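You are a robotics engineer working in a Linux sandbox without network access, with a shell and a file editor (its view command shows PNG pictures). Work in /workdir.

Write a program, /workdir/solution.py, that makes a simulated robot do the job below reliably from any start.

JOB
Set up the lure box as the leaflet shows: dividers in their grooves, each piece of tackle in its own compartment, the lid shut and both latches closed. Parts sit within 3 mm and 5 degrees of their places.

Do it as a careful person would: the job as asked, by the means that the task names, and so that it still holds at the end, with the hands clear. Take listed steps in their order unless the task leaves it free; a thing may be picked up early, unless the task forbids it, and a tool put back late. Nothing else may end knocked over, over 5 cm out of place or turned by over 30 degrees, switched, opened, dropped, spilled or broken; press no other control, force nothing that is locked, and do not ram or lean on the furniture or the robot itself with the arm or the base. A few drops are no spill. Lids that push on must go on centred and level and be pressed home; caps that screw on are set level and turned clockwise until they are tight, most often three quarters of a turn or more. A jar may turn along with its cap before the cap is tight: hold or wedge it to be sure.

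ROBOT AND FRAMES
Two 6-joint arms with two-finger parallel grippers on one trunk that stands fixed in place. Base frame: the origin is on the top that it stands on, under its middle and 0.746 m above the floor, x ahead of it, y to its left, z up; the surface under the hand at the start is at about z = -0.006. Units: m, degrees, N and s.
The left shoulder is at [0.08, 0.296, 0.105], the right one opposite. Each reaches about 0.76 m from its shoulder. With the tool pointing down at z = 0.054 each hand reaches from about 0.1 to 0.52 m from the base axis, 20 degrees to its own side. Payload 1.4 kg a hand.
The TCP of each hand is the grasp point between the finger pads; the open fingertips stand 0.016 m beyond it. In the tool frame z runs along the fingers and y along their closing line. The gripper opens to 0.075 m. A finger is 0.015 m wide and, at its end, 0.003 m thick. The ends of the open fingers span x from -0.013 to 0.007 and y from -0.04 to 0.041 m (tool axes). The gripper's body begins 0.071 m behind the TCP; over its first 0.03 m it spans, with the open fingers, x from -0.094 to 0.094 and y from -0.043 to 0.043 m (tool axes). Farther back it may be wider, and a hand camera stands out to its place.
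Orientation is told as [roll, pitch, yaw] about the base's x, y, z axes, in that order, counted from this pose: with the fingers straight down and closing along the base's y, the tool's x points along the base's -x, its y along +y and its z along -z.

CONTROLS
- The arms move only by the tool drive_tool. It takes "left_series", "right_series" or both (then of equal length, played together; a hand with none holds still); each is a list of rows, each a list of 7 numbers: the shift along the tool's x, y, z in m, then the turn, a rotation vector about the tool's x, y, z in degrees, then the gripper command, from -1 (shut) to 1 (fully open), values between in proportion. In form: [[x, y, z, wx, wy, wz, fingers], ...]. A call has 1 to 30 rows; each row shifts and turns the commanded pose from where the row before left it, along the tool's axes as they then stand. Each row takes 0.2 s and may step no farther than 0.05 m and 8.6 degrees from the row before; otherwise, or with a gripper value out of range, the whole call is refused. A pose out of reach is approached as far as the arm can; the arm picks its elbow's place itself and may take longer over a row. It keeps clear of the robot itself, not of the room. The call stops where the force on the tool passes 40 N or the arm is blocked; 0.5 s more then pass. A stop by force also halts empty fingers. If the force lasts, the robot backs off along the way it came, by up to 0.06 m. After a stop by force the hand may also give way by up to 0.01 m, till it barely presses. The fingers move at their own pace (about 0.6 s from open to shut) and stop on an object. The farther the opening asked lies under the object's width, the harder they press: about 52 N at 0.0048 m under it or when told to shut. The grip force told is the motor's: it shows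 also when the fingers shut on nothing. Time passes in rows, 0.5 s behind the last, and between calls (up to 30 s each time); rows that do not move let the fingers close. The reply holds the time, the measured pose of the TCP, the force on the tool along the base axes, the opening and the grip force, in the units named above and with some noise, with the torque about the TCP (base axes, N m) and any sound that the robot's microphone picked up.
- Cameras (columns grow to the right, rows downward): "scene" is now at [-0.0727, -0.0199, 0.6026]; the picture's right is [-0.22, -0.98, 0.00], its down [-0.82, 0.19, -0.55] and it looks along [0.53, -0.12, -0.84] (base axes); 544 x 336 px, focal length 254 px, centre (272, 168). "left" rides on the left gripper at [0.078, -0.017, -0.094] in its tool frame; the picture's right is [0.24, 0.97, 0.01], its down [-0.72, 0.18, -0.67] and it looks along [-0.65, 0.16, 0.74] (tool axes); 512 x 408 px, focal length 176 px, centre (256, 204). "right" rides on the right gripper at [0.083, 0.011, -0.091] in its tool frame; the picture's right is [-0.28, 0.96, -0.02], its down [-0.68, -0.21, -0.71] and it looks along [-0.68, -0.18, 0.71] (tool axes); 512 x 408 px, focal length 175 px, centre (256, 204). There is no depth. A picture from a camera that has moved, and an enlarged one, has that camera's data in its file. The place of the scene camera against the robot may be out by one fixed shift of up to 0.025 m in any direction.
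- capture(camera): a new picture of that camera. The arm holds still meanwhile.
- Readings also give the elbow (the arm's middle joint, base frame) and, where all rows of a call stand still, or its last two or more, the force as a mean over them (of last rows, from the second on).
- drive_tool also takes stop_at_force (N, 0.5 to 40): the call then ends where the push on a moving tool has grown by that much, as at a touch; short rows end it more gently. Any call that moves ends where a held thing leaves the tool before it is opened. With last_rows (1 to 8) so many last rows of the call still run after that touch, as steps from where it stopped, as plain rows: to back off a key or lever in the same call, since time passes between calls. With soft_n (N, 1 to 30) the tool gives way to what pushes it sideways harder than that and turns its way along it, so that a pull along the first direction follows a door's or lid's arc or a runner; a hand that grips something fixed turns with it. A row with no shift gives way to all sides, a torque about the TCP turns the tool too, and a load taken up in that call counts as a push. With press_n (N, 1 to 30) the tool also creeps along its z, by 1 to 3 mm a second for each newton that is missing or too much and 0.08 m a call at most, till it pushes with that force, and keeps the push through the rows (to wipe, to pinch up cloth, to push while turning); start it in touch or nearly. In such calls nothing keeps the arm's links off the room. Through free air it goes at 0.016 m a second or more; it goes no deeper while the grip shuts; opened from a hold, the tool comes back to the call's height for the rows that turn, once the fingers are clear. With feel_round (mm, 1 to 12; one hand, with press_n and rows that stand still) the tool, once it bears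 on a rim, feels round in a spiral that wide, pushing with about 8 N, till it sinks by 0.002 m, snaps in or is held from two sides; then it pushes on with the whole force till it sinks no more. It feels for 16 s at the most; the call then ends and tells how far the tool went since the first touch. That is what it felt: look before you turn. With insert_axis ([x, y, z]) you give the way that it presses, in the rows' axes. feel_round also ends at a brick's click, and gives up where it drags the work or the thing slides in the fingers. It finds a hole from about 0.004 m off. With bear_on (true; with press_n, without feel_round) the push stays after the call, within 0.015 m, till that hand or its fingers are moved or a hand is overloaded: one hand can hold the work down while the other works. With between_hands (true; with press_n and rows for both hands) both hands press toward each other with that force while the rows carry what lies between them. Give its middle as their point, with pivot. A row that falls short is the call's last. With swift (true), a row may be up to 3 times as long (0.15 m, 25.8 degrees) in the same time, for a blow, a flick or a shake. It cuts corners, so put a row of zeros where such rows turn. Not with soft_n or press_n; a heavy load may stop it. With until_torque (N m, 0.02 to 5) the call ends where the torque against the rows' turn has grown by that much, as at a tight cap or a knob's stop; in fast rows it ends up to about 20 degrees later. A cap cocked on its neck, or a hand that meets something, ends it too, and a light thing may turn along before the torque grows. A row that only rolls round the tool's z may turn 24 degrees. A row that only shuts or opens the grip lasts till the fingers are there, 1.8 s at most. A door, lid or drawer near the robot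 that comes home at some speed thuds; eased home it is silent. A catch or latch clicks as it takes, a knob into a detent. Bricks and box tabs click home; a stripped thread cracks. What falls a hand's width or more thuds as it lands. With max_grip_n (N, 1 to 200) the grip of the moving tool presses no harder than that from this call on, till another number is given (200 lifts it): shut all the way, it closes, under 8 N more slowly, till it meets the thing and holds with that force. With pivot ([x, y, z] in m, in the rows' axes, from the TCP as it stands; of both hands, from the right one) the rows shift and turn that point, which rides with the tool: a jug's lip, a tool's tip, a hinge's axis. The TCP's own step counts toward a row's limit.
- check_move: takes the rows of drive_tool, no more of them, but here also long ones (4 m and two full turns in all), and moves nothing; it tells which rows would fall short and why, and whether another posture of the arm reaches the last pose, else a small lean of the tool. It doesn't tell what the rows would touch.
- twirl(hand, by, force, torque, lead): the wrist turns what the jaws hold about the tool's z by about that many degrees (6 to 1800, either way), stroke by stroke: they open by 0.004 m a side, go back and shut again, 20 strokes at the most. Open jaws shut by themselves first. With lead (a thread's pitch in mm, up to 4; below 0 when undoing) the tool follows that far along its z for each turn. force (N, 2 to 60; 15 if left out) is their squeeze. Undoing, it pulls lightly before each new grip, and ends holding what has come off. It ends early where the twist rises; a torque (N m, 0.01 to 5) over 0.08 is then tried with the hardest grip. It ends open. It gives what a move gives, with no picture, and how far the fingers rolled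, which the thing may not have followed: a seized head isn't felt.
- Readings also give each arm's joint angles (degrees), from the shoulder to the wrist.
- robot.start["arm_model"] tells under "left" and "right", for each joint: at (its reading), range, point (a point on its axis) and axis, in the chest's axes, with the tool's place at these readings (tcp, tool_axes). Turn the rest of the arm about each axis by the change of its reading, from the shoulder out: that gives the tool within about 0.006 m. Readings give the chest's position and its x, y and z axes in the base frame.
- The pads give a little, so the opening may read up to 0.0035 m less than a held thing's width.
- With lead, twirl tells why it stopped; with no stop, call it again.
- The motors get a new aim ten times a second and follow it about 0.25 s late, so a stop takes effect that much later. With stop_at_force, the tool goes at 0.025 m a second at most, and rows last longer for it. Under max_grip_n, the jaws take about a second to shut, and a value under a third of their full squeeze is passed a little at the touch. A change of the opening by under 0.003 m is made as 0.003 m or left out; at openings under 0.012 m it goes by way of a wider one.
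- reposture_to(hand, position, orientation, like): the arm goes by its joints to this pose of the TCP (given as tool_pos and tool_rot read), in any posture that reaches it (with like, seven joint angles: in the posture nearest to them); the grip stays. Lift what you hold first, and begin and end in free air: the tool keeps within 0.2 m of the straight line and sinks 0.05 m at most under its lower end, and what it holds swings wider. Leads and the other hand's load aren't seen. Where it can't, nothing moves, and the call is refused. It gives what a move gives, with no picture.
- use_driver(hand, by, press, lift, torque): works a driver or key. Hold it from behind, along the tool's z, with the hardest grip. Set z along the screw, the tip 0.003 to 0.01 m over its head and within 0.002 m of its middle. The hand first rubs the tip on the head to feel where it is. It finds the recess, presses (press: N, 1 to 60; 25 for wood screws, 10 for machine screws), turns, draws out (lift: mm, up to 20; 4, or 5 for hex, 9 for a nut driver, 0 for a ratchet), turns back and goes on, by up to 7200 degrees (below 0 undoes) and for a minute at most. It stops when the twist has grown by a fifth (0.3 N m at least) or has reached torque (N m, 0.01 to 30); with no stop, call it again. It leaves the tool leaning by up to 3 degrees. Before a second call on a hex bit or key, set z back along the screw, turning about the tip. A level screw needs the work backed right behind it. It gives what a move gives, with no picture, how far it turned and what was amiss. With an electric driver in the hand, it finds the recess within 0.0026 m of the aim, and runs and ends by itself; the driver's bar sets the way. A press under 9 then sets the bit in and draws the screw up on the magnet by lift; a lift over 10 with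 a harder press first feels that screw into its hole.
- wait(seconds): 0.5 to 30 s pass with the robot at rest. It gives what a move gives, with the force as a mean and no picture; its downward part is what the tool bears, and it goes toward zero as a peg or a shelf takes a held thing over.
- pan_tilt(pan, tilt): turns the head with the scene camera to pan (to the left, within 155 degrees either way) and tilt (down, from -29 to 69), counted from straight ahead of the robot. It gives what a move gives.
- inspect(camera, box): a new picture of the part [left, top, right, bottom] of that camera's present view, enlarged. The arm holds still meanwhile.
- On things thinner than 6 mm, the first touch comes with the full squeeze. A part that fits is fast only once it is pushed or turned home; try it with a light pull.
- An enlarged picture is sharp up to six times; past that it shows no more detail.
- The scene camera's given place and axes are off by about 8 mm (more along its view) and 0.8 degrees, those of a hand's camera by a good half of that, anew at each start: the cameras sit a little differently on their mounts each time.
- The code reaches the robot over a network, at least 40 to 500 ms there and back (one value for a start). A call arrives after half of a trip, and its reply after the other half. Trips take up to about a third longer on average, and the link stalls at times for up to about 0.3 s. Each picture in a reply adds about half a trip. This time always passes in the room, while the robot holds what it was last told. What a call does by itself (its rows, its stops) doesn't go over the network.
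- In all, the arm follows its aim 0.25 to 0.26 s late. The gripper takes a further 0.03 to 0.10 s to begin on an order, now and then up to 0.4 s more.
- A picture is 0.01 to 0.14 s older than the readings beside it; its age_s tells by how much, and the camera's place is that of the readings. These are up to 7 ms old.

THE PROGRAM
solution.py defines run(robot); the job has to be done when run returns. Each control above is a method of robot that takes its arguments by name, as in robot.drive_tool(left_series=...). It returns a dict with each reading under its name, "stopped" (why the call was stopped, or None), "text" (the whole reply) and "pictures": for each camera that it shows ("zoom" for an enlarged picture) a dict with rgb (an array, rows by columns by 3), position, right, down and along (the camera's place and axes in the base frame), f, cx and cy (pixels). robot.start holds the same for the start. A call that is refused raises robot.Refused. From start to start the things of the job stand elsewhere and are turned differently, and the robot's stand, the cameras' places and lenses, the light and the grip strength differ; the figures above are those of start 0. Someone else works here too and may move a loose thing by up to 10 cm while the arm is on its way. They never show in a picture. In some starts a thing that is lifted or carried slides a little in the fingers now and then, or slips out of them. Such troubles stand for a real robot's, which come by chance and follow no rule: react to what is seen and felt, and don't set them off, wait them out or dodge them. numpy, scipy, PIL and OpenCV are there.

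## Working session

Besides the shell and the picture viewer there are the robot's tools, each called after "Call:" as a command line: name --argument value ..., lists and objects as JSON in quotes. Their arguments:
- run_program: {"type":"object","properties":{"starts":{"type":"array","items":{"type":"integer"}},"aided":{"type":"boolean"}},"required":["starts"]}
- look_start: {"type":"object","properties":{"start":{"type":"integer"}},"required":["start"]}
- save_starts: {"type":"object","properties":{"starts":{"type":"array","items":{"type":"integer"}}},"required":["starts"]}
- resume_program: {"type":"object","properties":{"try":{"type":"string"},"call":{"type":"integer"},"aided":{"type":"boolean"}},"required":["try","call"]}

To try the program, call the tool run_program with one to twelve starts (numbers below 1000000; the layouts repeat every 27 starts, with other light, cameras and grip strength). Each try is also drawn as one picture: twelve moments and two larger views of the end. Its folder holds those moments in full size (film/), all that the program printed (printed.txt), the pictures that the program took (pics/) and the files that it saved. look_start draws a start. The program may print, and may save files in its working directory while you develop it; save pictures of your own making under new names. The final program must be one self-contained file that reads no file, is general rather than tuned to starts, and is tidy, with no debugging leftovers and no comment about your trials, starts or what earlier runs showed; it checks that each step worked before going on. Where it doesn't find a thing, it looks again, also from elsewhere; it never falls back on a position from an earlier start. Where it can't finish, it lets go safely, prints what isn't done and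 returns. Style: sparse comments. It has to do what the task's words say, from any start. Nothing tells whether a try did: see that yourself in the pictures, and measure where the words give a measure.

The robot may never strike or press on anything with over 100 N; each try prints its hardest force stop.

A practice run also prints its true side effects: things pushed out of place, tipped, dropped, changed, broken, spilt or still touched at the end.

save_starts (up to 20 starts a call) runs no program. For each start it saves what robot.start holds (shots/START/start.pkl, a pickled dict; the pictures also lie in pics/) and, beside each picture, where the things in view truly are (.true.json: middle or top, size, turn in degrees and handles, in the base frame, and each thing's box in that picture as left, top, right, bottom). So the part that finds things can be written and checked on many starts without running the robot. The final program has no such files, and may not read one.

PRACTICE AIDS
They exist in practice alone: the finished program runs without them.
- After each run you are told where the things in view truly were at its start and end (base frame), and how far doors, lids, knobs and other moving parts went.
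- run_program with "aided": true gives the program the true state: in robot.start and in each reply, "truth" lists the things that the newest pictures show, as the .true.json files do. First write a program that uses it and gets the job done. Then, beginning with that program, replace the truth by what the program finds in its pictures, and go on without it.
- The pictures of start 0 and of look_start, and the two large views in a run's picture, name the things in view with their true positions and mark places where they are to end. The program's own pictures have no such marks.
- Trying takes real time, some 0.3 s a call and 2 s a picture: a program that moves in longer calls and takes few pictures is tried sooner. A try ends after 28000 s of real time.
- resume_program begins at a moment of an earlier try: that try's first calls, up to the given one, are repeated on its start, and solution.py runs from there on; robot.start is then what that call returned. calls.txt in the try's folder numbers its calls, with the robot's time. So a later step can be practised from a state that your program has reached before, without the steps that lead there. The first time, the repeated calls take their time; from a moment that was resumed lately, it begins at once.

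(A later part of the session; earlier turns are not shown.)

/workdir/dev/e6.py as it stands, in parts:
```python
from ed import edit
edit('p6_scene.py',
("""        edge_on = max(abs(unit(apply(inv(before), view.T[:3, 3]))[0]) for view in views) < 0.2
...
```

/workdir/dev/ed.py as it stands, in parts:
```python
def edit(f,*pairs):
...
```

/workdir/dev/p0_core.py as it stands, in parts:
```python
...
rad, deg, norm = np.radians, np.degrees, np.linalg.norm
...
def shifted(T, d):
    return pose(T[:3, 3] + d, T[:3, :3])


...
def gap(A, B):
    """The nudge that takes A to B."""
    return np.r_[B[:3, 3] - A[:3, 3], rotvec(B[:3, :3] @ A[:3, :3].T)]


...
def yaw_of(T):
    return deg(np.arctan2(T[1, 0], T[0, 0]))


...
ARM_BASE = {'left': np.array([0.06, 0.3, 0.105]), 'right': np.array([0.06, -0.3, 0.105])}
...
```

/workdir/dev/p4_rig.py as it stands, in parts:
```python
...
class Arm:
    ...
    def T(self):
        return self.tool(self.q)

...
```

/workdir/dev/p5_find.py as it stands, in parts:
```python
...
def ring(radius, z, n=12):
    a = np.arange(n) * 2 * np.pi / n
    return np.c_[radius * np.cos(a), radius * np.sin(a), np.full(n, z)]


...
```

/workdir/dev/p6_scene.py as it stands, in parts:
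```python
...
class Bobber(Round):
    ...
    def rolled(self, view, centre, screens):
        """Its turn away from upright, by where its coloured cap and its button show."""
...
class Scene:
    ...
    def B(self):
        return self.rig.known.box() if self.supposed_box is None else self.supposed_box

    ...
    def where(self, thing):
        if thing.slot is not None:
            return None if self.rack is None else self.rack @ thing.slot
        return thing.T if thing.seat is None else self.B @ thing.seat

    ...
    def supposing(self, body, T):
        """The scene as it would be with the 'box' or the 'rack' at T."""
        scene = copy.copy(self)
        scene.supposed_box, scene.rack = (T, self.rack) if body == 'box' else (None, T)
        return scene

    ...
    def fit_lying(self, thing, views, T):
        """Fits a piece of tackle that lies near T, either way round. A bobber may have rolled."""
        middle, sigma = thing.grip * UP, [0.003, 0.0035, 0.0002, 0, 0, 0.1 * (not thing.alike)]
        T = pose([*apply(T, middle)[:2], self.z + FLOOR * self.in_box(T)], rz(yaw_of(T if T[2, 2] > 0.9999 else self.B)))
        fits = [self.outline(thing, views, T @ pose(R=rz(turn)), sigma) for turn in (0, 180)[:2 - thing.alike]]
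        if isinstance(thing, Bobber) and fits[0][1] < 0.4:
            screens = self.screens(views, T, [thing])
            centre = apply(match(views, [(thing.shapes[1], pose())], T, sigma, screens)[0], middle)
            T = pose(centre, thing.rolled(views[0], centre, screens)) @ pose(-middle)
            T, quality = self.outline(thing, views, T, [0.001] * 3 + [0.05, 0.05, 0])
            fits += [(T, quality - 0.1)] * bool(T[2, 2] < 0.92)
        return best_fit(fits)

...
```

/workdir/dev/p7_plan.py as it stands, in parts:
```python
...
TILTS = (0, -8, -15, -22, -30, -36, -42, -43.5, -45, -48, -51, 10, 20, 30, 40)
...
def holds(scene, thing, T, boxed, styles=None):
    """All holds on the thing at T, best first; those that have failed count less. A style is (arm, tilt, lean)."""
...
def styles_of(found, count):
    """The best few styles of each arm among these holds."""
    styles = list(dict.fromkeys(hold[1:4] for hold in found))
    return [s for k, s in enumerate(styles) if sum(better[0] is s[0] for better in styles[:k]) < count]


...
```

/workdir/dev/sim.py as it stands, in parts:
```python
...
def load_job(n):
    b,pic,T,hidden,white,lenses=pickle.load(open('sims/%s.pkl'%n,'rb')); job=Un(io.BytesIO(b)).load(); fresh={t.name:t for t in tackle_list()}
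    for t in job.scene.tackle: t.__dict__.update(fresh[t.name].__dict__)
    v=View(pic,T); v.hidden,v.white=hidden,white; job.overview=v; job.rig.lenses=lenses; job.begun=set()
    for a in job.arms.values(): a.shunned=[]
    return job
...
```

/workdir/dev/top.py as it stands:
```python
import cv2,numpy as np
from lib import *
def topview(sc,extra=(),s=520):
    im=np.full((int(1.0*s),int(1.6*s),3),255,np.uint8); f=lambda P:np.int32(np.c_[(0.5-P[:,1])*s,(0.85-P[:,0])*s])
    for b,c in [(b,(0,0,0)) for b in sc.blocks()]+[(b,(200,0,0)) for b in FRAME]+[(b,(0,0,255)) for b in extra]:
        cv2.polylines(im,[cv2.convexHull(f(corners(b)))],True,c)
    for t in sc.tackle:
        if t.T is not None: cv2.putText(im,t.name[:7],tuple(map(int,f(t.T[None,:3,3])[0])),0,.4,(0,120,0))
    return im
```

```bash
cd /workdir/dev; sed -n 130,450p p8_job.py
```

```text
            views.append(self.rig.close_up(self.rig.wide(arm.side), self.box_outline(1.12 if any(fits) else 1.35)))
            fits.append(self.known.learn_next(views[-1], bands, np.count_nonzero(fits)))
            if np.count_nonzero(fits) == 8:
                break
        log('cal', np.array(fits))
        # A first view that fits the wrong edges spoils the others, so other orders are tried too.
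        for first in (2, 4, 6) * any(fit < 0.47 for fit in fits):
            other, again = copy.deepcopy(before), []
            for view in views[first:] + views[:first]:
                again.append(other.learn_next(view, bands, np.count_nonzero(again)))
            log('cal', np.array(again))
            if sum(again) > sum(fits):
                self.known.x, self.known.cov, fits = other.x, other.cov, again
        if np.count_nonzero(fits) < 4:
            if arm.side == 'left':
                self.rig.able.remove(arm)
            raise Trouble('the %s hand gets no good view of the box' % arm.side)
        arm.calibrated = True

    def look_over(self):
        """A fine view of the table with the arms out of the way; the last such view while something is held."""
        if not self.held:
            self.park()
            self.overview = self.rig.close_up(self.face(self.scene.B[:3, 3]), ring(0.5, 0) + self.scene.B[:3, 3], 4)
            self.scene.refresh(self.overview)
        return self.overview

    def look_into_box(self):
        scene, arm = self.scene, self.arms['right']
        self.use(arm)
        points = apply(scene.B, lattice(np.linspace(-0.13, 0.13, 6), [-0.07, 0, 0.07], [0.025]))
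        self.go(arm, min(self.viewpoints(arm, points, 40, 1.0) or [arm.q],
                         key=lambda q: norm((arm.tool(q) @ self.known.mount[arm.side])[:3, 3] - scene.B[:3, 3] - 0.27 * UP)))
        wide = self.rig.wide(arm.side)
        if not self.sight_box(wide):
            self.find_box()
            raise Trouble('the box is not where it was')
        return wide

    def look_around(self, centre):
        """Views of the table from the head, then from a hand for what the head has not seen, beginning near centre."""
        yield self.rig.close_up(self.face(centre), ring(0.17, 0) + centre, 2)
        self.park()
        P = lattice(np.arange(-0.05, 0.8, 0.04), np.arange(-0.8, 0.45, 0.04), [self.scene.z + 0.015])
        box = [block(self.scene.B, BOX * [-1, -1, 0], BOX), lid_block(self.scene.B, self.scene.lid)]
        P = P[self.scene.open_to(P, 0.015, box) & (norm(P - ARM_BASE['right'], axis=1) < 0.8)]

        def unseen(view, radius):
            return P[behind(P, view.T[:3, 3], box) | ~view.shows(view.project(P[:, None] + ring(radius, 0, 6))).all(1)]

        for turn in (-45, 40, 0):
            view = self.rig.close_up(self.face(self.scene.B[:3, 3], turn, 60), P, 4)
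            yield view
            P = unseen(view, 0.03) if turn else P
        for _ in range(8):
            crowd = (norm(P[:, None] - P, axis=2) < 0.1).sum(1)
            target = P[np.argmax(np.minimum(crowd, 12) * np.exp(-norm(P - centre, axis=1) / 0.25))] if len(P) else centre
            for arm in self.rig.able:
                options = self.viewpoints(arm, ring(0.1, 0) + target, 12)
                if options:
                    self.use(arm)
                    self.go(arm, min(options, key=lambda q: norm((arm.tool(q) @ self.known.mount[arm.side])[:2, 3] - target[:2])))
                    view = self.rig.close_up(self.rig.wide(arm.side), ring(0.25, 0) + target, 4)
                    yield view
                    P = unseen(view, 0.02)
                    break
            P = P[norm(P - target, axis=1) > 0.05]

    def locate(self, things, views=()):
        """Finds pieces of tackle, or the 'rack', anywhere on the table; first those that might pass for others."""
        scene, missing = self.scene, sorted(things, key=lambda t: getattr(t, 'mark', None) not in ('pink', 'orange'))
        last = scene.rack if missing == ['rack'] else missing[0].T
        for view in itertools.chain(views, self.look_around((scene.B if last is None else last)[:3, 3])):
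            missing = [t for t in missing if not (scene.find_rack([view], scene.B[:3, 3], 0.65) if t == 'rack' else
                                                  scene.find_tackle(t, [view], scene.B[:3, 3], 0.8))]
            if not missing:
                break
        self.face(scene.B[:3, 3])
        return not missing

    def sight_box(self, view, hidden=()):
        """Follows the box, which slides easily."""
        seen, known, bands = view.without(hidden), self.known, self.scene.bands
        known.loosen_box(0.001, 0.4)
        bumped = copy.deepcopy(known)
        bumped.loosen_box(0.006, 2.5)
        before = self.scene.B  #D
        far = bumped.learn_box(seen, bands, 0.015)
        near = known.learn_box(seen, bands, 0.004, max(0.4, far - 0.04))
        if far > 0.4 and near <= max(0.4, far - 0.04):
            known.x, known.cov = bumped.x, bumped.cov
        log('box', view.camera, near, far, local(before, self.scene.B))
        view.T = seen.T
        return max(near, far) > 0.4

    def sight_lid(self, view):
        """Tells a shut lid from an open one by the edges that fit better."""
        opened, shut = (self.known.learn_box(view, bands, 0.015, np.inf) for bands in (box_bands, shut_box_bands))
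        log('lid', opened, shut)
        self.scene.lid = 0.0 if shut > opened else LID_OPEN

    # taking and placing

    def take(self, thing, hold):
        """Closes the fingers on the thing, unless a closer look shows it in its place. Returns whether they did."""
        scene, arm, boxed = self.scene, hold.arm, thing.seat is not None
        self.use(arm)
        arm.opening = opening = min(OPEN, thing.width + (0.007 if boxed else thing.slack))
        self.go(arm, shifted(grasp(thing, scene.where(thing), hold), hold.out))
        before, failed, thing.failed = scene.where(thing), thing.failed, (*thing.failed, hold)
        self.sight(thing, arm)
        if thing.done:
            return False
        T = scene.where(thing)
        again = rated(thing, T, hold, grip_space(scene, thing, arm, boxed), boxed)
        log('take', thing.name, hold.merit, arm.side, hold[2:5], again and again.merit, 'moved', local(before, T), check(self, thing, T))
        if apart(before, T) > 0.015:
            thing.failed = failed
        if again is None or again.merit < min(hold.merit - 2, 6) or apart(before, T) > 0.015:
            raise Trouble('the %s is not where it was' % thing.name)
        G = grasp(thing, T, hold)
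        stopped = arm.glide(shifted(G, 0.85 * hold.out), G, step=0.008)
        miss = np.inf if stopped or apart(arm.T, G) > 0.009 else arm.settle(G, 0.001, 3)
        if miss < 0.005:
            arm.set_fingers(0, thing.squeeze)
        log('gripped', stopped, miss, arm.width * 1000, self.rig.reply[arm.side + '_wrist_force'])
        if not arm.has(thing):
            arm.set_fingers(opening)
            arm.glide(shifted(G, hold.out))
            arm.adrift |= miss > 0.005
            raise Trouble('the fingers did not get hold of the %s' % thing.name)
        self.offset, thing.failed = offset_in(arm.T, G), ()
        return True

    def sight(self, thing, arm):
        """Measures a thing below the hand."""
        scene, T, wide = self.scene, self.scene.where(thing), self.rig.wide(arm.side)
        if thing.slot is not None:
            scene.refresh(wide)
            if not scene.sight_rack([wide]):
                self.locate(['rack'], [wide])
                raise Trouble('the dividers are not where they were')
            return
        if isinstance(thing, Handle):
            if not self.sight_box(wide):
                self.find_box()
            return
        if thing.seat is not None:
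            self.sight_box(wide)
            if self.sight_seat(thing, wide) <= thing.fair:
                thing.seat = None
                raise Trouble('the %s is not where it was' % thing.name)
            return
        scene.refresh(wide, but=thing)
        near = self.rig.close_up(wide, moved(T, thing.balls + [0, 0, 0, 0.02]))
        seen, quality = scene.fit_lying(thing, [near], T)
        log('sight', quality)
        if quality < thing.good and (scene.find_tackle(thing, [near], T[:3, 3], 0.04, quality) or
                                     scene.find_tackle(thing, [wide], T[:3, 3], 0.15, quality + 0.1)):
            return
        if quality > thing.fair:
            thing.T = scene.fit_depth(thing, near, seen, quality)
        else:
            self.locate([thing])
            raise Trouble('the %s is not where it was' % thing.name)

    def lift(self, thing, hold):
        G = grasp(thing, self.scene.where(thing), hold)
        self.held, self.hold, self.origin = thing, hold, self.scene.where(thing)
        thing.T = thing.seat = thing.slot = None
        hold.arm.glide(shifted(G, hold.out))
        self.keep(thing, hold.arm)

    def keep(self, thing, arm):
        """Makes sure that the thing is still in the hand."""
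        if arm.width < 0.0006:
            log('LOST', thing.name, arm.width, self.rig.reply['text'][-300:])
            self.held = None
            raise Trouble('the %s slipped from the fingers' % thing.name)

    def put_aside(self, thing, hold):
        """Sets the held thing down on the table, to be taken anew."""
        scene, boxed = self.scene, self.scene.in_box(self.origin)
        _, legs, stop = stopover(scene, thing, *self.ends(thing), scene.free_spots(self.overview)) if boxed else (0, [[hold]], self.origin)
        if legs:
            self.set_down(thing, legs[0][-1], stop)

    def recover(self, thing):
        """Looks for a thing that has got lost, in the box and then on the table. Returns whether it was found."""
        wide, scene, thing.seat = self.look_into_box(), self.scene, thing.place
        if thing in scene.tackle:
            thing.seat = inv(scene.B) @ scene.find_in_box(thing, self.rig.close_up(wide, self.box_outline(1), 4))
        if self.sight_seat(thing, wide) > thing.good:
            return True
        thing.seat, thing.done = None, False
        return thing in scene.tackle and self.locate([thing])

    def bring(self, thing, hold, T):
        """Carries the held thing to just above the pose T."""
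        try:
            self.go(hold.arm, shifted(grasp(thing, T, hold), hold.out))
        finally:
            self.keep(thing, hold.arm)

    def sight_held(self, thing, hold, over_box):
        """Measures how the thing sits in the fingers, and the box if it is below. Returns False if the box has gone."""
        arm, G = hold.arm, grasp(thing, pose(), hold)
        before = arm.T @ self.offset @ inv(G)
        near, load = moved(before, thing.balls + [0, 0, 0, 0.015]), [thing.solid(before)]
        wide = self.rig.wide(arm.side)
        if over_box and not self.sight_box(wide, load):
            self.find_box()
            return False
        views = [self.rig.close_up(wide, near)]
        if over_box:
            views.append(self.rig.close_up(self.rig.wide('scene'), np.vstack([near[:, :3], self.box_outline()]), 2))
            if not self.sight_box(views[1], load):
                views.pop()
        T, quality = self.scene.fit_held(thing, views, before, arm.T @ pose(PAD))
        log('held', quality, local(before, T), check(self, thing, T))
        if quality > thing.fair:
            self.offset = inv(arm.T) @ T @ G
        if thing in self.scene.tackle and abs(rotvec(self.offset[:3, :3])[1]) > rad(9):
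            turned = min((hold._replace(tilt=tilt) for tilt in TILTS), key=lambda h: norm(gap(arm.T, grasp(thing, T, h))[3:]))
            if turned.tilt != hold.tilt:
                self.hold, self.offset = turned, inv(arm.T) @ grasp(thing, T, turned)
                raise Trouble('the %s has turned in the fingers' % thing.name)
        return True

    def sight_seat(self, thing, wide, within=0.0017):
        """Measures a thing in the box. Returns how well its outline fits."""
        scene, T = self.scene, self.scene.where(thing)
        near = self.rig.close_up(wide, moved(T, thing.balls + [0, 0, 0, 0.015]))
        if isinstance(thing, Divider):
            T, quality = scene.outline(thing, [near], T, [0.001, 0.0005, 0.002, 0.01, 0.01, 0.02])
        else:
            T, quality = scene.fit_lying(thing, [near], T)
        log('seat', thing.name, quality, local(scene.B @ thing.place, T), check(self, thing, T))
        if quality > thing.fair:
            thing.seat = inv(scene.B) @ T
            miss = gap(thing.place, thing.seat)
            thing.done = norm(miss[:2]) < within and miss[2] < within + 0.0008 and norm(miss[3:]) < rad(3)
        return quality

    def let_go(self, thing, hold):
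        arm, self.held = hold.arm, None
        arm.set_fingers(thing.width + 0.007)
        arm.glide(shifted(arm.T, 0.8 * hold.out), rest=2)

    def tool_for(self, thing, hold, T):
        """The tool's pose that has the held thing at T."""
        return grasp(thing, T, hold) @ inv(self.offset)

    def set_down(self, thing, hold, T):
        self.bring(thing, hold, T)
        self.sight_held(thing, hold, False)
        arm, P, G = hold.arm, self.tool_for(thing, hold, T), grasp(thing, T, hold)
        q = arm.solve(P, 0)
        if q is None or min(grip_space(self.scene, thing, arm, False).gaps(q)) < 0.002:
            P = pose(apply(P, PAD) + 0.015 * norm(gap(P, G)[3:]) * UP, G[:3, :3]) @ pose(-PAD)
        if arm.glide(shifted(P, 0.01 * UP), shifted(P, -0.0015 * UP), step=0.005, rest=3) or gap(P, arm.T)[2] > 0.007:
            arm.glide(shifted(P, hold.out))
            self.scene.avoided.append(drum(T, 0.01, 0, 0.01))
            raise Trouble('the %s does not come down onto the table' % thing.name)
        self.let_go(thing, hold)
        thing.T = T

    def lower(self, arm, P):
        """Comes down to just above the pose P. Returns whether nothing was in the way."""
        arm.settle(shifted(P, 0.044 * UP), 0.0006, 6)
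        log('hover', gap(P, arm.T)[:3] @ self.scene.B[:3, :3] * 1000)
        for height, step in ((0.031, 0.004), (0.014, 0.006), (0.003, 0.004)):
            goal = shifted(P, height * UP)
            stopped = arm.glide(goal, step=step)
            log('down', height, stopped, gap(goal, arm.T)[:3] @ self.scene.B[:3, :3] * 1000, self.rig.reply[arm.side + '_wrist_force'])
            if not stopped and 0.003 < gap(goal, arm.T)[2] < 0.006:
                arm.settle(goal, 0.002, 1)
            if stopped or gap(goal, arm.T)[2] > 0.0035:
                return False
        return True

    def leave(self, thing, hold, P):
        """Sets the thing on the box's floor at the tool pose P, lets go and checks how it sits."""
        arm = hold.arm
        if isinstance(thing, Divider):
            for depth in (0.006, 0.012, 0.02):
                stopped = arm.glide(shifted(P, -depth * UP), step=0.004)
                log('home', gap(P, arm.T)[:3] @ self.scene.B[:3, :3] * 1000, self.rig.reply[arm.side + '_wrist_force'])
                if stopped or gap(P, arm.T)[2] < 0.0018:
                    break
            arm.glide(P, step=0.003)
        else:
            arm.settle(shifted(P, 0.0015 * UP), 0.0007, 7)
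        log('set', gap(P, arm.T)[:3] @ self.scene.B[:3, :3] * 1000)
        self.let_go(thing, hold)
        thing.seat = thing.place
        self.sight(thing, arm)

    def set_in(self, thing, hold):
        """Lowers the held thing into its place in the box."""
        scene, arm = self.scene, hold.arm
        nudges = [[0, 0.0015], [0, -0.0015], [0.0012, 0], [-0.0012, 0], [0, 0.003], [0, -0.003]] * isinstance(thing, Divider)
        for nudge in [[0, 0], [0, 0]] + nudges:
            if norm(gap(arm.T, shifted(grasp(thing, scene.B @ thing.place, hold), hold.out))[:3]) > 0.012:
                self.bring(thing, hold, scene.B @ thing.place)
            if self.sight_held(thing, hold, True):
                P = self.tool_for(thing, hold, scene.B @ pose([*nudge, 0]) @ thing.place)
                if self.lower(arm, P) and arm.has(thing):
                    return self.leave(thing, hold, P)
                arm.glide(shifted(P, hold.out), rest=2)
                self.keep(thing, arm)
        if not nudges:
            self.put_aside(thing, hold)
        raise Trouble('the %s does not go into its place' % thing.name)

    def move_on(self, thing, legs, stop):
        """Takes the thing to its place in the box, or to a stop on the table."""
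        _, first, last = legs[0]
        if self.held is not thing:
            if not self.take(thing, first):
                return
```

```bash
cd /workdir/dev; sed -n 450,690p p8_job.py; cat sim.py
```

```text
                return
            if stop is None and thing in self.scene.tackle and thing.seat is not None and apart(thing.seat, thing.place) < 0.012:
                P = self.tool_for(thing, first, self.scene.B @ thing.place)
                first.arm.glide(shifted(P, 0.004 * UP), step=0.004)
                return self.leave(thing, first, P)
            self.lift(thing, first)
        if stop is None:
            self.set_in(thing, last)
        else:
            self.set_down(thing, last, stop)

    def ends(self, thing):
        """The holds on a thing where it is, and those at its place."""
        scene = self.scene
        firsts = [self.hold] if self.held is thing else holds(scene, thing, scene.where(thing), thing.seat is not None)
        return firsts, holds(scene, thing, scene.B @ thing.place, True)

    def slide(self, body, goals, worth, spared=None):
        """Slides the box or the rack over the table, first clearing its way. Returns whether a slide was to be had."""
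        scene, view = self.scene, self.look_over()
        movable = [t for t in scene.tackle if t is not spared and t.T is not None and top(holds(scene, t, t.T, False)) > 3]
        plan = best_slide(scene, body, goals, worth, view, movable)
        if plan is None:
            log('NO SLIDE', body)
            return False
        log('SLIDE', body, plan.merit, local(scene.pose_of(body), plan.goal), plan.hold[2:5], plan.hold.merit, [t.name for t in plan.in_the_way])
        self.homes.setdefault(body, scene.pose_of(body))
        lane = [around(moved(T, OUTLINES[body])) for T in between(scene.pose_of(body), plan.goal, 4)]
        for thing in plan.in_the_way:
            _, legs, stop = stopover(scene, thing, *self.ends(thing), scene.free_spots(view, lane))
            if not legs:
                raise Trouble('the %s is in the way of the %s' % (thing.name, body))
            self.move_on(thing, legs, stop)
        handle, hold, arm = plan.handle, plan.hold, plan.hold.arm
        self.take(handle, hold)
        grip = inv(scene.pose_of(body)) @ grasp(handle, scene.where(handle), hold)
        arm.glide(*[T @ grip for T in between(scene.pose_of(body), plan.goal, 12)[1:]], step=0.005, rest=2)
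        log('slid', local(plan.goal @ grip, arm.T), self.rig.reply[arm.side + '_wrist_force'])
        T = arm.T @ inv(grip)
        T = pose([*T[:2, 3], scene.z], rz(yaw_of(T)))
        if body == 'box':
            self.known.move_box(T)
            self.known.loosen_box(0.005, 3)
        else:
            scene.rack = T
        self.let_go(handle, hold)
        self.sight(handle, arm)
        log('after', local(plan.goal, scene.pose_of(body)))
        return True

    def begin(self, stroke, styles, opening, skip):
        """Brings an arm to the start of a stroke. Returns the arm and the stroke's poses."""
        found = strokes(self.scene, stroke, styles, opening, skip)
        if not found:
            raise Trouble('no arm reaches it')
        _, arm, style = found[0]
        log('stroke', stroke.__name__, found[0].merit, arm.side, style)
        self.use(arm)
        arm.opening = opening
        for _ in range(3):
            self.go(arm, stroke(self.scene.B, *style)[0])
            if not self.sight_box(self.rig.wide(arm.side)):
                self.find_box()
            poses = stroke(self.scene.B, *style)
            if norm(gap(arm.T, poses[0])[:3]) < 0.012:
                return arm, poses
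        raise Trouble('the box does not stay put')

    # the steps

    def fit_divider(self, groove):
        scene, d = self.scene, self.fitted.get(groove)
        if d is None or d.slot is not None:
            if scene.rack is None and not self.locate(['rack']):
                raise Trouble('the dividers are not to be seen')
            place = pose([*groove, FLOOR])
            lasts = holds(scene, Divider(0), scene.B @ place, True)
            d = max(scene.racked, key=lambda d: top(pairs(d, holds(scene, d, scene.where(d), False), lasts)))
            self.fitted[groove], d.place = d, place
        return self.stow(d)

    def stow(self, thing):
        """Brings a thing one step nearer to its place. Returns whether it is there."""
        scene = self.scene
        self.begun.add(thing)
        if thing.done:
            return True
        if self.held is not thing and scene.where(thing) is None and not self.recover(thing):
            raise Trouble('the %s is not to be seen' % thing.name)
        firsts, lasts = self.ends(thing)
        legs, stop = pairs(thing, firsts, lasts), None
        merit = top(legs)
        log('plan', thing.name, top(firsts), top(lasts), merit)
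        if merit < 5 and thing in scene.tackle and firsts and lasts:
            staged = stopover(scene, thing, firsts, lasts, scene.free_spots(self.look_over()))
            log('stopover', staged[0], staged[1] and staged[2][:3, 3])
            if staged[0] > merit + 2:
                merit, legs, stop = staged
        if merit < (2 if thing.slot is None else 6) and not self.held and self.make_room(thing, firsts, lasts, merit):
            return False
        if not legs:
            raise Trouble('the %s is out of reach' % thing.name)
        self.move_on(thing, legs, stop)
        return thing.done

    def make_room(self, thing, firsts, lasts, merit):
        """Slides the rack or the box so that the thing and its place come within reach."""
        scene = self.scene
        if thing.slot is not None:
            bodies = ['rack', 'box'] if top(firsts) < top([hold for hold in lasts if hold.arm.side == 'right']) else ['box', 'rack']

            def ease(there):
                lasts = holds(there, thing, there.B @ thing.place, True)
                return np.mean([max(-2, top(lasts and pairs(d, holds(there, d, there.where(d), False, styles_of(lasts, 20)), lasts)))
                                for d in {scene.racked[0], scene.racked[-1]}])
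        else:
            bodies, boxed = ['box'], thing.seat is not None
            asides = [(shifted(scene.B, way), 1) for way in ring(0.06, 0, 8)] + [(shifted(scene.B, [9, 9, 0]), 3)]
            styles = list(itertools.product(self.rig.able, TILTS[:3], [0]) if boxed else dict.fromkeys(
                style for T, count in asides for style in styles_of(holds(scene.supposing('box', T), thing, scene.where(thing), False), count)))

            def ease(there):
                found = {hold.arm: hold.merit for hold in reversed(styles and holds(there, thing, there.where(thing), boxed, styles))}
                return max([min(first, top(holds(there, thing, there.B @ thing.place, True, [(arm, tilt, 0) for tilt in TILTS[:3]])))
                            for arm, first in found.items()], default=-np.inf)

        def worth(there, least=max(merit, ease(scene) - 2, 0) + 3):
            gained = ease(there)
            return gained if gained > least else -np.inf

        return any(self.slide(body, poses_around(scene.pose_of(body), 0.15, 0.025, range(-45, 46, 15)), worth, thing) for body in bodies)

    def put_back(self, body):
        """Slides the box or the rack back to about where it stood; the box so that its latches can be reached."""
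        scene, worth = self.scene, latch_room if body == 'box' else lambda there: 10
        home = self.homes.get(body, scene.pose_of(body))

        def near(T, shift, turn):
            return norm(gap(T, home)[:2]) < shift and abs(gap(T, home)[5]) < rad(turn)

        back = near(scene.pose_of(body), 0.04, 23)
        if back and worth(scene) > 2:
            return True
        goals = [(cost, T) for cost, T in poses_around(home, 0.028, 0.014, (-16, 0, 16)) if near(T, 0.032, 20)]
        if self.slide(body, goals, worth):
            return False
        if not back:
            raise Trouble('the way back is not free')
        return True

    def check_seats(self, things):
        """Looks at these things in the box once more, and mends what has shifted."""
        wide = self.look_into_box()
        for thing in things:
            thing.done = self.sight_seat(thing, wide, 0.0022) > thing.fair and thing.done
        for thing in things:
            self.persist(self.stow, thing)
        return True

    def shut_lid(self):
        scene = self.scene
        arm, poses = self.begin(lid_stroke, lid_styles(), CAGE, ['lid', *LATCHES])
        arm.glide(*poses[1:], step=0.008, rest=5)
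        view = self.rig.wide(arm.side)
        self.known.loosen_box(0.004, 1.5)
        self.sight_lid(view)
        if scene.lid or not self.sight_box(view):
            self.find_box()
        return scene.lid == 0

    def close_latch(self, x, presses):
        scene = self.scene
        if scene.latches[x] > 14:
            arm, poses = self.begin(latch_stroke, latch_styles(x), 0, ['lid', x])
            arm.glide(poses[1], step=0.006)
            arm.settle(poses[1], 0.001, 2)
            arm.glide(*poses[2:], step=0.004)
        else:
            arm, poses = self.begin(pinch_stroke, pinch_styles(x), PINCH, ['lid', x])
            self.pinch(arm, *poses, next(presses))
        wide = self.rig.wide(arm.side)
        if not self.sight_box(wide):
            wide = self.find_box()
        near = self.rig.close_up(wide, [[*apply(scene.B, [x, -0.098, 0.035]), 0.04]])
        return scene.sight_latch(x, near) and scene.latches[x] < 4

    def pinch(self, arm, above, on_lid, press):
        """Bears on the lid with one finger, so that the box stays put, and snaps the latch home with the other."""
        out = gap(on_lid, above)[:3]
        arm.glide(shifted(on_lid, 0.17 * out), step=0.005)
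        arm.settle(shifted(on_lid, 0.11 * out), 0.001, 2)
        stopped = arm.press(on_lid, bearing(self.scene.B, on_lid), -press * UP)
        log('press', press, local(on_lid, arm.T), self.rig.reply[arm.side + '_wrist_force'])
        self.rig.sounds.clear()
        for opening in [] if stopped else np.arange(PINCH - 0.008, 0.02, -0.004):
            arm.set_fingers(opening, 45)
            log('pinch', arm.width, self.rig.reply[arm.side + '_grip_force'], self.rig.reply[arm.side + '_wrist_force'])
            if any('click' in sound for sound in self.rig.sounds):
                break
        here = arm.T
        arm.press(here, UP, np.zeros(3))
        arm.glide(shifted(here, out - 0.003 * self.scene.B[:3, 1]), step=0.005)

    def persist(self, step, *arguments, tries=12):
        """Repeats a step till it reports success."""
        for _ in range(tries):
            try:
                if step(*arguments):
                    return
                trouble = Trouble('it did not come right in %d tries' % tries)
            except Trouble as error:
                log('TROUBLE', error)
                trouble = error
        raise trouble

    def can_do_without(self, step):
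        """Whether the job goes on after this step has failed, as nothing is missing from the box for it."""
        return step in (self.stow, self.check_seats, self.put_back) and all(
            t.seat is not None and norm(gap(t.seat, t.place)[:3]) < 0.02 for t in self.begun)

    def withdraw(self):
        """Returns what is still held to where it was taken from, and moves the hands clear."""
        if self.held:
            self.set_down(self.held, self.hold, self.origin)
        self.park()
        return True

    def steps(self):
        yield 'raise the arms', self.raise_arms
        yield 'find the box and the parts', self.survey
        for k, groove in enumerate(GROOVES, 1):
            yield 'fit divider %d' % k, self.fit_divider, groove
        yield 'check the dividers', self.check_seats, self.scene.dividers
        for thing in self.scene.tackle:
            yield 'stow the ' + thing.name, self.stow, thing
        yield 'put the box back', self.put_back, 'box'
        yield 'put the divider block back', self.put_back, 'rack'
        yield 'check the tackle', self.check_seats, self.scene.tackle
        yield 'shut the lid', self.shut_lid
        for side, x in zip(('left', 'right'), LATCHES):
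            yield 'close the %s latch' % side, self.close_latch, x, itertools.chain((18, 25), itertools.repeat(31))
"""sim.py seed[,seed..] start... : the planner alone, with teleports. Seeds > 0 add noise and moved things."""
from snap import *
import time
def load_job(n):
    b,pic,T,hidden,white,lenses=pickle.load(open('sims/%s.pkl'%n,'rb')); job=Un(io.BytesIO(b)).load(); fresh={t.name:t for t in tackle_list()}
    for t in job.scene.tackle: t.__dict__.update(fresh[t.name].__dict__)
    v=View(pic,T); v.hidden,v.white=hidden,white; job.overview=v; job.rig.lenses=lenses; job.begun=set()
    for a in job.arms.values(): a.shunned=[]
    return job
class SArm(Arm):
    def put(s,q):
        for _ in range(3): s.links=s.links+q-s.q
    def follow(s,way,step=0,**o):
        s.width=s.opening or s.width
        for a,b in zip([s.q]+way,way):
            for q in np.linspace(a,b,6)[1:]:
                if guard_gap(s.side,q-s.errors)<0: s.shunned.append(q); s.rig.ev.append('BARRED'); return BARRED
        if way: s.put(way[-1])
    def settle(s,T,*a): return norm(gap(s.T,T)[:3])
    def press(s,*a): pass
    def anchor(s): s.adrift=False
    def set_fingers(s,o,force=None): s.opening=o; s.width=o or s.rig.wanted.width
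class Sim(Job):
    def face(s,*a): pass
    def calibrate(s,arm):
        s.rig.ev.append('cal'+arm.side)
        if len(s.viewpoints(arm,s.box_outline(),60))<4: s.rig.able.remove(arm); raise Trouble('no view')
        arm.calibrated=True
    def look_over(s):
        if not s.held: s.park()
        return s.overview
    def check_seats(s,t): return True
    def sight(s,thing,arm):
        s.rig.wanted=thing; sc=s.scene; r=s.rng
        if thing.seat is not None: thing.done=not isinstance(thing,Handle); return
        if not s.fuzz: return
        if thing.slot is not None:
            if not isinstance(thing,Handle) and not hasattr(thing,'seen'): thing.seen=1; thing.slot=thing.slot@pose([0,r.normal()*.003,0])
        elif not hasattr(thing,'seen'):
            thing.seen=1; thing.T=nudged(thing.T,[*r.normal(size=2)*.002,0,0,0,0])
            if r.random()<.12:
                P,room=sc.free_spots(s.overview); P=P[norm(P-thing.T[:3,3],axis=1)<.1]
                if len(P): thing.T=pose(P[r.integers(len(P))],thing.T[:3,:3]@rz(r.normal()*15*(not thing.alike))); s.rig.ev.append('(moved)')
    def sight_held(s,*a): return True
    def set_down(s,*a): s.rig.ev.append('stop'); return Job.set_down(s,*a)
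    def begin(s,stroke,styles,opening,skip):
        found=strokes(s.scene,stroke,styles,opening,skip)
        if not found: raise Trouble('no arm reaches it')
        m,arm,style=found[0]; s.use(arm); arm.opening=arm.width=opening; poses=stroke(s.scene.B,*style); s.go(arm,poses[0])
        if m<2: s.rig.ev.append('%s:%.0f'%(stroke.__name__[:5],m))
        return arm,poses
    def shut_lid(s):
        arm,poses=s.begin(lid_stroke,lid_styles(),CAGE,['lid',*LATCHES])
        if arm.glide(*poses[1:]): return False
        s.scene.lid=0; return True
    def close_latch(s,x,p):
        arm,poses=s.begin(latch_stroke,latch_styles(x),0,['lid',x])
        if arm.glide(*poses[1:]): return False
        s.scene.latches[x]=7; arm,poses=s.begin(pinch_stroke,pinch_styles(x),PINCH,['lid',x]); return not arm.glide(poses[1],poses[0])
def sim(a):
    seed,n=a; job=load_job(n); job.__class__=Sim; job.rng=np.random.default_rng([seed,int(n)]); job.fuzz=seed>0; ev=job.rig.ev=[]; out=[]; t0=time.time()
    for arm in job.arms.values(): arm.__class__=SArm
    if seed:
        r=job.rng; job.known.move_box(nudged(job.scene.B,[*r.normal(size=2)*.003,0,0,0,r.normal()*.01])); job.scene.rack=nudged(job.scene.rack,[*r.normal(size=2)*.003,0,0,0,r.normal()*.01])
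        for side in ARM_BASE: job.known.x[Calibration.ARM[side]][:6]=r.normal(size=6)*[1,1,1,2.3,2.3,2.3]
    def log(t):
        if os.environ.get('V'): print(t)
        w=t.split()
        if w[0]=='SLIDE': ev.append('S:'+w[1])
        elif w[0]=='NO': ev.append('no:'+w[2])
        elif w[0]=='TROUBLE': ev.append('T:'+t[-22:])
        elif w[0]=='take' and float([x for x in w if x[-1].isdigit()][0])<3: ev.append('tight')
    lib.LOG[:]=[log]
    for name,*step in list(job.steps())[2:]:
        try: job.persist(*step); bad=0
        except Trouble as e: bad=1
        if ev: out.append(''.join(w[0] for w in name.split()[-2:])+' '+' '.join(e for k,e in enumerate(ev) if e not in ev[max(0,k-2):k] or e[0] in 'Ss')); ev.clear()
        if bad: out.append('FAILED'); break
    if bad: f=io.BytesIO(); job.rng=None; job.__class__=Job; [setattr(a,'__class__',Arm) for a in job.arms.values()]; Pk(f).dump(job); open('/tmp/fail%s_%d.pkl'%(n,seed),'wb').write(f.getvalue())
    if bad or os.environ.get('V'):
        from top import topview; cv2.imwrite('/tmp/top%s.png'%n,topview(job.scene))
    print(n,seed,'%ds'%(time.time()-t0),' | '.join(out)[:400]+' FAILED'*bad,flush=True)
if __name__=='__main__':
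    from multiprocessing import Pool
    with Pool(2) as P: P.map(sim,[(int(s),n) for s in sys.argv[1].split(',') for n in sys.argv[2:] or sorted(f[:-4] for f in os.listdir('sims'))],1)
def failed(n,seed):
    a=load_job(n); job=Un(open('/tmp/fail%s_%d.pkl'%(n,seed),'rb')).load(); job.overview=a.overview; job.rig.lenses=a.rig.lenses; fresh={t.name:t for t in tackle_list()}
    for t in job.scene.tackle: t.__dict__.update(fresh[t.name].__dict__)
    job.__class__=Sim
    for arm in job.arms.values(): arm.__class__=SArm
    return job
def hs(l,n=8): return [(h.arm.side[0],round(float(h.merit),1),*h[2:5]) for h in l[:n]]
```

```bash
cd /workdir/dev; cat ed.py; cat snap.py; cat > /workdir/dev/t1.py <<'E'
from sim import *
job=load_job('266'); sc=job.scene
for t in sc.tackle: print(t.name,t.T[:3,3].round(3),t.T[2,2].round(3), round(norm(t.T[:2,3]-ARM_BASE['right'][:2]),3),round(norm(t.T[:2,3]-ARM_BASE['left'][:2]),3))
print(sc.B[:3,3],yaw_of(sc.B),sc.rack[:3,3],yaw_of(sc.rack))
from top import topview; cv2.imwrite('/tmp/a.png',topview(sc))
E
python3 t1.py; ls ../runs | tail -12
```

```text
def edit(f,*pairs):
    p='/workdir/dev/'+f; s=open(p).read()
    for a,b in pairs:
        if isinstance(a,tuple):
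            assert s.count(a[0])==1,(f,a,s.count(a[0])); i=s.index(a[0]); j=s.index(a[1],i) if a[1] else len(s); s=s[:i]+b+s[j:]
        else:
            assert s.count(a)==1,(f,a,s.count(a)); s=s.replace(a,b)
    open(p,'w').write(s)
"""snap.py run... : replays runs with their own code, pickles the Job at the entry of chosen methods.
snaps(run, method) then yields (call, job, args) made of the PRESENT code, wired to the logged replies."""
import sys,io,types,pickle,importlib.util,contextlib
import lib
from lib import *
METHODS='sight sight_held stow locate check_seats shut_lid close_latch recover keep survey fit_divider sight_box find_box put_back'.split()
class Pk(pickle.Pickler):
    def persistent_id(s,o):
        if isinstance(o,(types.FunctionType,Replay,types.GeneratorType,itertools.chain)) or type(o).__name__ in('View','Shape'): return 'x'
        if isinstance(o,np.ndarray) and o.size>1e5: return 'x'
class Un(pickle.Unpickler):
    def persistent_load(s,i): return None
    def find_class(s,m,n): return getattr(lib,n) if m=='sol' else super().find_class(m,n)
class Truthful(Replay):
    last_text=''
    @property
    def seen_truth(s):
        now=[]; k=s.i
        while k>0 and not(now and s.L[k][1]=='drive_tool'): now+=(s.L[k][3].get('truth') or [])*bool(s.L[k][3].get('pictures')); k-=1
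        return dict(now=now,**{'box':t for t in now if t['name']=='lure box'})
def make(run,until=1500):
    spec=importlib.util.spec_from_file_location('sol',f'/workdir/runs/{run}/solution.py'); S=importlib.util.module_from_spec(spec); sys.modules['sol']=S; spec.loader.exec_module(S)
    R=Replay(run); R.L=R.L[:until]; R.__dict__.update(seen_truth=None,last_text=''); out=[]
    for m in METHODS:
        def new(self,*a,m=m,old=getattr(S.Job,m,None)):
            f=io.BytesIO(); Pk(f).dump((self,a)); out.append((m,R.i,f.getvalue()))
            for e in R.L[1:max(1,R.i-30)]:
                for p in e[3].get('pictures',{}).values(): p.pop('rgb',0)
            return old(self,*a)
        setattr(S.Job,m,new)
    try:
        with contextlib.redirect_stdout(io.StringIO()): S.run(R)
    except Replay.End: pass
    pickle.dump(out,open(f'/workdir/runs/{run}/snaps.pkl','wb')); print(run,R.i,len(R.L),len(out))
def snaps(run,method,lo=0,hi=1e9):
    if not os.path.exists(f'/workdir/runs/{run}/snaps.pkl'): make(run)
    R=Truthful(run); fresh={t.name:t for t in tackle_list()}
    for m,i,b in pickle.load(open(f'/workdir/runs/{run}/snaps.pkl','rb')):
        if m==method and lo<=i<=hi:
            job,a=Un(io.BytesIO(b)).load(); R.i=i; job.rig.robot=R; job.rig.lenses=dict(R.start['pictures'])
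            for t in job.scene.tackle: t.__dict__.update(fresh[t.name].__dict__)
            job.__dict__.setdefault('begun',set())
            yield i,job,a
def watch(ims,keep=lambda:True):
    """draws every outline fit into ims"""
    old=lib.match
    def match(views,parts,T,sigma,screens=(),pivot=(0,0,0)):
        T1,q=old(views,parts,T,sigma,screens,pivot)
        for v in views if keep() else []:
            im=show(v)
            for s,at in parts: draw_shape(im,v,s,T@at,screens,(255,0,0)); draw_shape(im,v,s,T1@at,screens,(0,255,0))
            cv2.putText(im,'q%.2f'%q,(5,20),0,.6,(255,0,255),2); ims.append(im)
        return T1,q
    lib.match=match
if __name__=='__main__':
    from multiprocessing import Pool
    with Pool(2,maxtasksperchild=1) as P: P.map(make,sys.argv[1:],1)
red bobber [ 0.702 -0.144  0.004] 0.738 0.661 0.781
split shot tub [0.541 0.006 0.001] 1.0 0.57 0.564
yellow bobber [0.685 0.009 0.001] 1.0 0.697 0.689
swivel tub [0.557 0.072 0.001] 1.0 0.621 0.547
leader spool [ 0.262 -0.165  0.001] 1.0 0.243 0.507
orange crankbait [ 0.109 -0.043  0.001] 1.0 0.261 0.347
blue crankbait [ 0.334 -0.216  0.001] 1.0 0.287 0.584
white crankbait [0.038 0.098 0.001] 1.0 0.398 0.204
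[0.3104 0.0191 0.0007] -8.075411130272096 [ 0.5712 -0.1142  0.0007] -4.477650769402306
038_start223
038_start225
038_start228
038_start229
039_start216
039_start219
039_start221
039_start231
039_start238
039_start241
039_start242
039_start266
```

View /tmp/a.png

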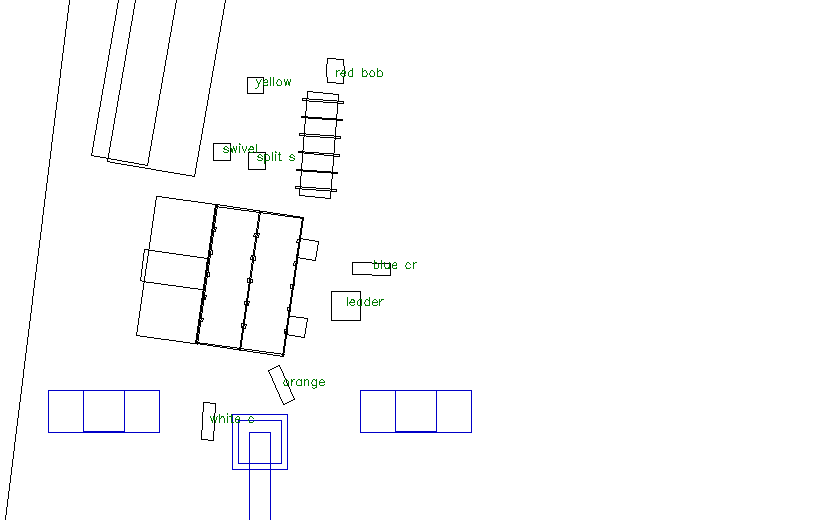

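```bash
cd /workdir/dev; cat > t1.py <<'E'
from ed import edit
edit('p6_scene.py',("        if isinstance(thing, Bobber) and fits[0][1] < 0.4:","        if isinstance(thing, Bobber) and fits[0][1] < 0.4 and norm(gap(T, views[0].T)[:3]) < 0.36:"),
 ("A bobber may have rolled.","From near by, a bobber may be seen to have rolled."))
edit('p8_job.py',("""            bodies, boxed = ['box'], thing.seat is not None
            asides = [(shifted(scene.B, way), 1) for way in ring(0.06, 0, 8)] + [(shifted(scene.B, [9, 9, 0]), 3)]
            styles = list(itertools.product(self.rig.able, TILTS[:3], [0]) if boxed else dict.fromkeys(
                style for T, count in asides for style in styles_of(holds(scene.supposing('box', T), thing, scene.where(thing), False), count)))
""","""            bodies, boxed, bare = ['box', 'rack'], thing.seat is not None, scene.supposing('rack', None)
            asides = [(shifted(scene.B, way), 1) for way in ring(0.06, 0, 8)] + [(shifted(scene.B, [9, 9, 0]), 3)]
            styles = list(itertools.product(self.rig.able, TILTS[:3], [0]) if boxed else dict.fromkeys(
                style for T, count in asides for style in styles_of(holds(bare.supposing('box', T), thing, scene.where(thing), False), count)))
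"""))
edit('p6_scene.py',("(T, self.rack) if body == 'box' else (None, T)","(T, self.rack) if body == 'box' else (self.supposed_box, T)"))
E
python3 t1.py; cat mksim.py; cat lib.py | head -30; grep -n "bobber" ../runs/039_start266/out.txt | head
```

```text
"""pickles the job after the survey, with its overview, into sims/"""
from snap import *
def one(run):
    spec=importlib.util.spec_from_file_location('sol',f'/workdir/runs/{run}/solution.py'); S=importlib.util.module_from_spec(spec); sys.modules['sol']=S; spec.loader.exec_module(S)
    R=Replay(run); R.L=R.L[:200]; R.__dict__.update(seen_truth=None,last_text='')
    def new(self,*a):
        f=io.BytesIO(); Pk(f).dump(self); v=self.overview
        pickle.dump((f.getvalue(),dict(rgb=v.rgb.clip(0,255).astype('u1'),f=v.f,cx=v.c[0]+.5,cy=v.c[1]+.5),v.T,v.hidden,v.white,dict(R.start['pictures'])),open('sims/%s.pkl'%run.split('start')[1],'wb')); raise Replay.End
    S.Job.fit_divider=new
    try:
        with contextlib.redirect_stdout(io.StringIO()): S.run(R)
    except Replay.End: pass
if __name__=='__main__':
    from multiprocessing import Pool
    with Pool(2,maxtasksperchild=1) as P: P.map(one,sys.argv[1:],1)
from scipy.optimize import least_squares
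import glob,sys
sys.path.insert(0,'/workdir/dev')
from rd import *
from mont import mont
import truth
exec(compile(''.join(open(f).read() for f in sorted(glob.glob('/workdir/dev/p[0-9]*_*.py'))+['/workdir/dev/dbg.py']),'parts','exec'))

def rect(v,o,a,b,ra,rb,s=5000,gamma=0.6):
    A,Bb=np.meshgrid(np.arange(ra[0],ra[1],1/s),np.arange(rb[1],rb[0],-1/s))
    im=(255*(sample(v.rgb,v.project(np.array(o)+A[...,None]*np.array(a)+Bb[...,None]*np.array(b)))[:,:,::-1]/255)**gamma).astype('u1').copy()
    st=0.01 if s<9000 else 0.005
    for i in range(int(np.ceil(ra[0]/st)),int(ra[1]/st)+1):
        x=int(round((i*st-ra[0])*s)); cv2.putText(im,'%d'%round(i*st*1e3),(x-8,10),0,0.35,(0,0,255))
        for j in range(int(np.ceil(rb[0]/st)),int(rb[1]/st)+1):
            y=int(round((rb[1]-j*st)*s)); cv2.circle(im,(x,y),1,(0,255,255),-1); cv2.putText(im,'%d'%round(j*st*1e3),(0,y+3),0,0.35,(0,0,255))
    return im

def plot(series,w=400,h=220,title=''):
    im=np.full((h,w,3),255,np.uint8); X=np.concatenate([s[0] for s in series]); Y=np.concatenate([s[1] for s in series])
    x0,x1,y0,y1=X.min(),X.max()+1e-9,Y.min(),Y.max()+1e-9; f=lambda x,y:(int(40+(x-x0)/(x1-x0)*(w-50)),int(h-18-(y-y0)/(y1-y0)*(h-36)))
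    if y0<0<y1: cv2.line(im,f(x0,0),f(x1,0),(200,200,200))
    for s,c in zip(series,[(255,0,0),(0,0,255),(0,150,0),(0,150,200),(200,0,200),(0,0,0)]*9):
        for a in zip(*s): cv2.circle(im,f(*a),2,c,-1)
    for t,p in (('%.2f'%y0,(0,h-18)),('%.2f'%y1,(0,22)),('%.2f'%x0,(40,h-3)),('%.2f'%x1,(w-45,h-3)),(title,(60,11))): cv2.putText(im,t,p,0,0.38,(0,0,0))
    return im


class Replay:
    """feeds a logged run's replies back in order"""
16:46 73 found red bobber [ 0.695 -0.143  0.004] 3.046 0.963 0.242
18:46 73 found yellow bobber [0.685 0.009 0.001] 0.000 0.999 0.493
25:58 94 found red bobber [ 0.702 -0.144  0.004] 1.838 0.923 0.272
47:89 154 found red bobber [ 0.704 -0.139  0.001] 0.000 0.586 0.399
48:89 154 found yellow bobber [0.683 0.015 0.001] 0.000 0.776 0.649
67:117 203 found red bobber [ 0.704 -0.141  0.001] 0.000 0.559 0.413
69:117 203 found yellow bobber [0.681 0.011 0.001] 0.000 0.961 0.503
88:153 258 found red bobber [ 0.703 -0.144  0.001] 0.000 0.986 0.350
99:165 300 found yellow bobber [0.684 0.01  0.001] 0.000 0.886 0.701
118:192 346 found red bobber [ 0.703 -0.14   0.001] 0.000 0.563 0.372
```

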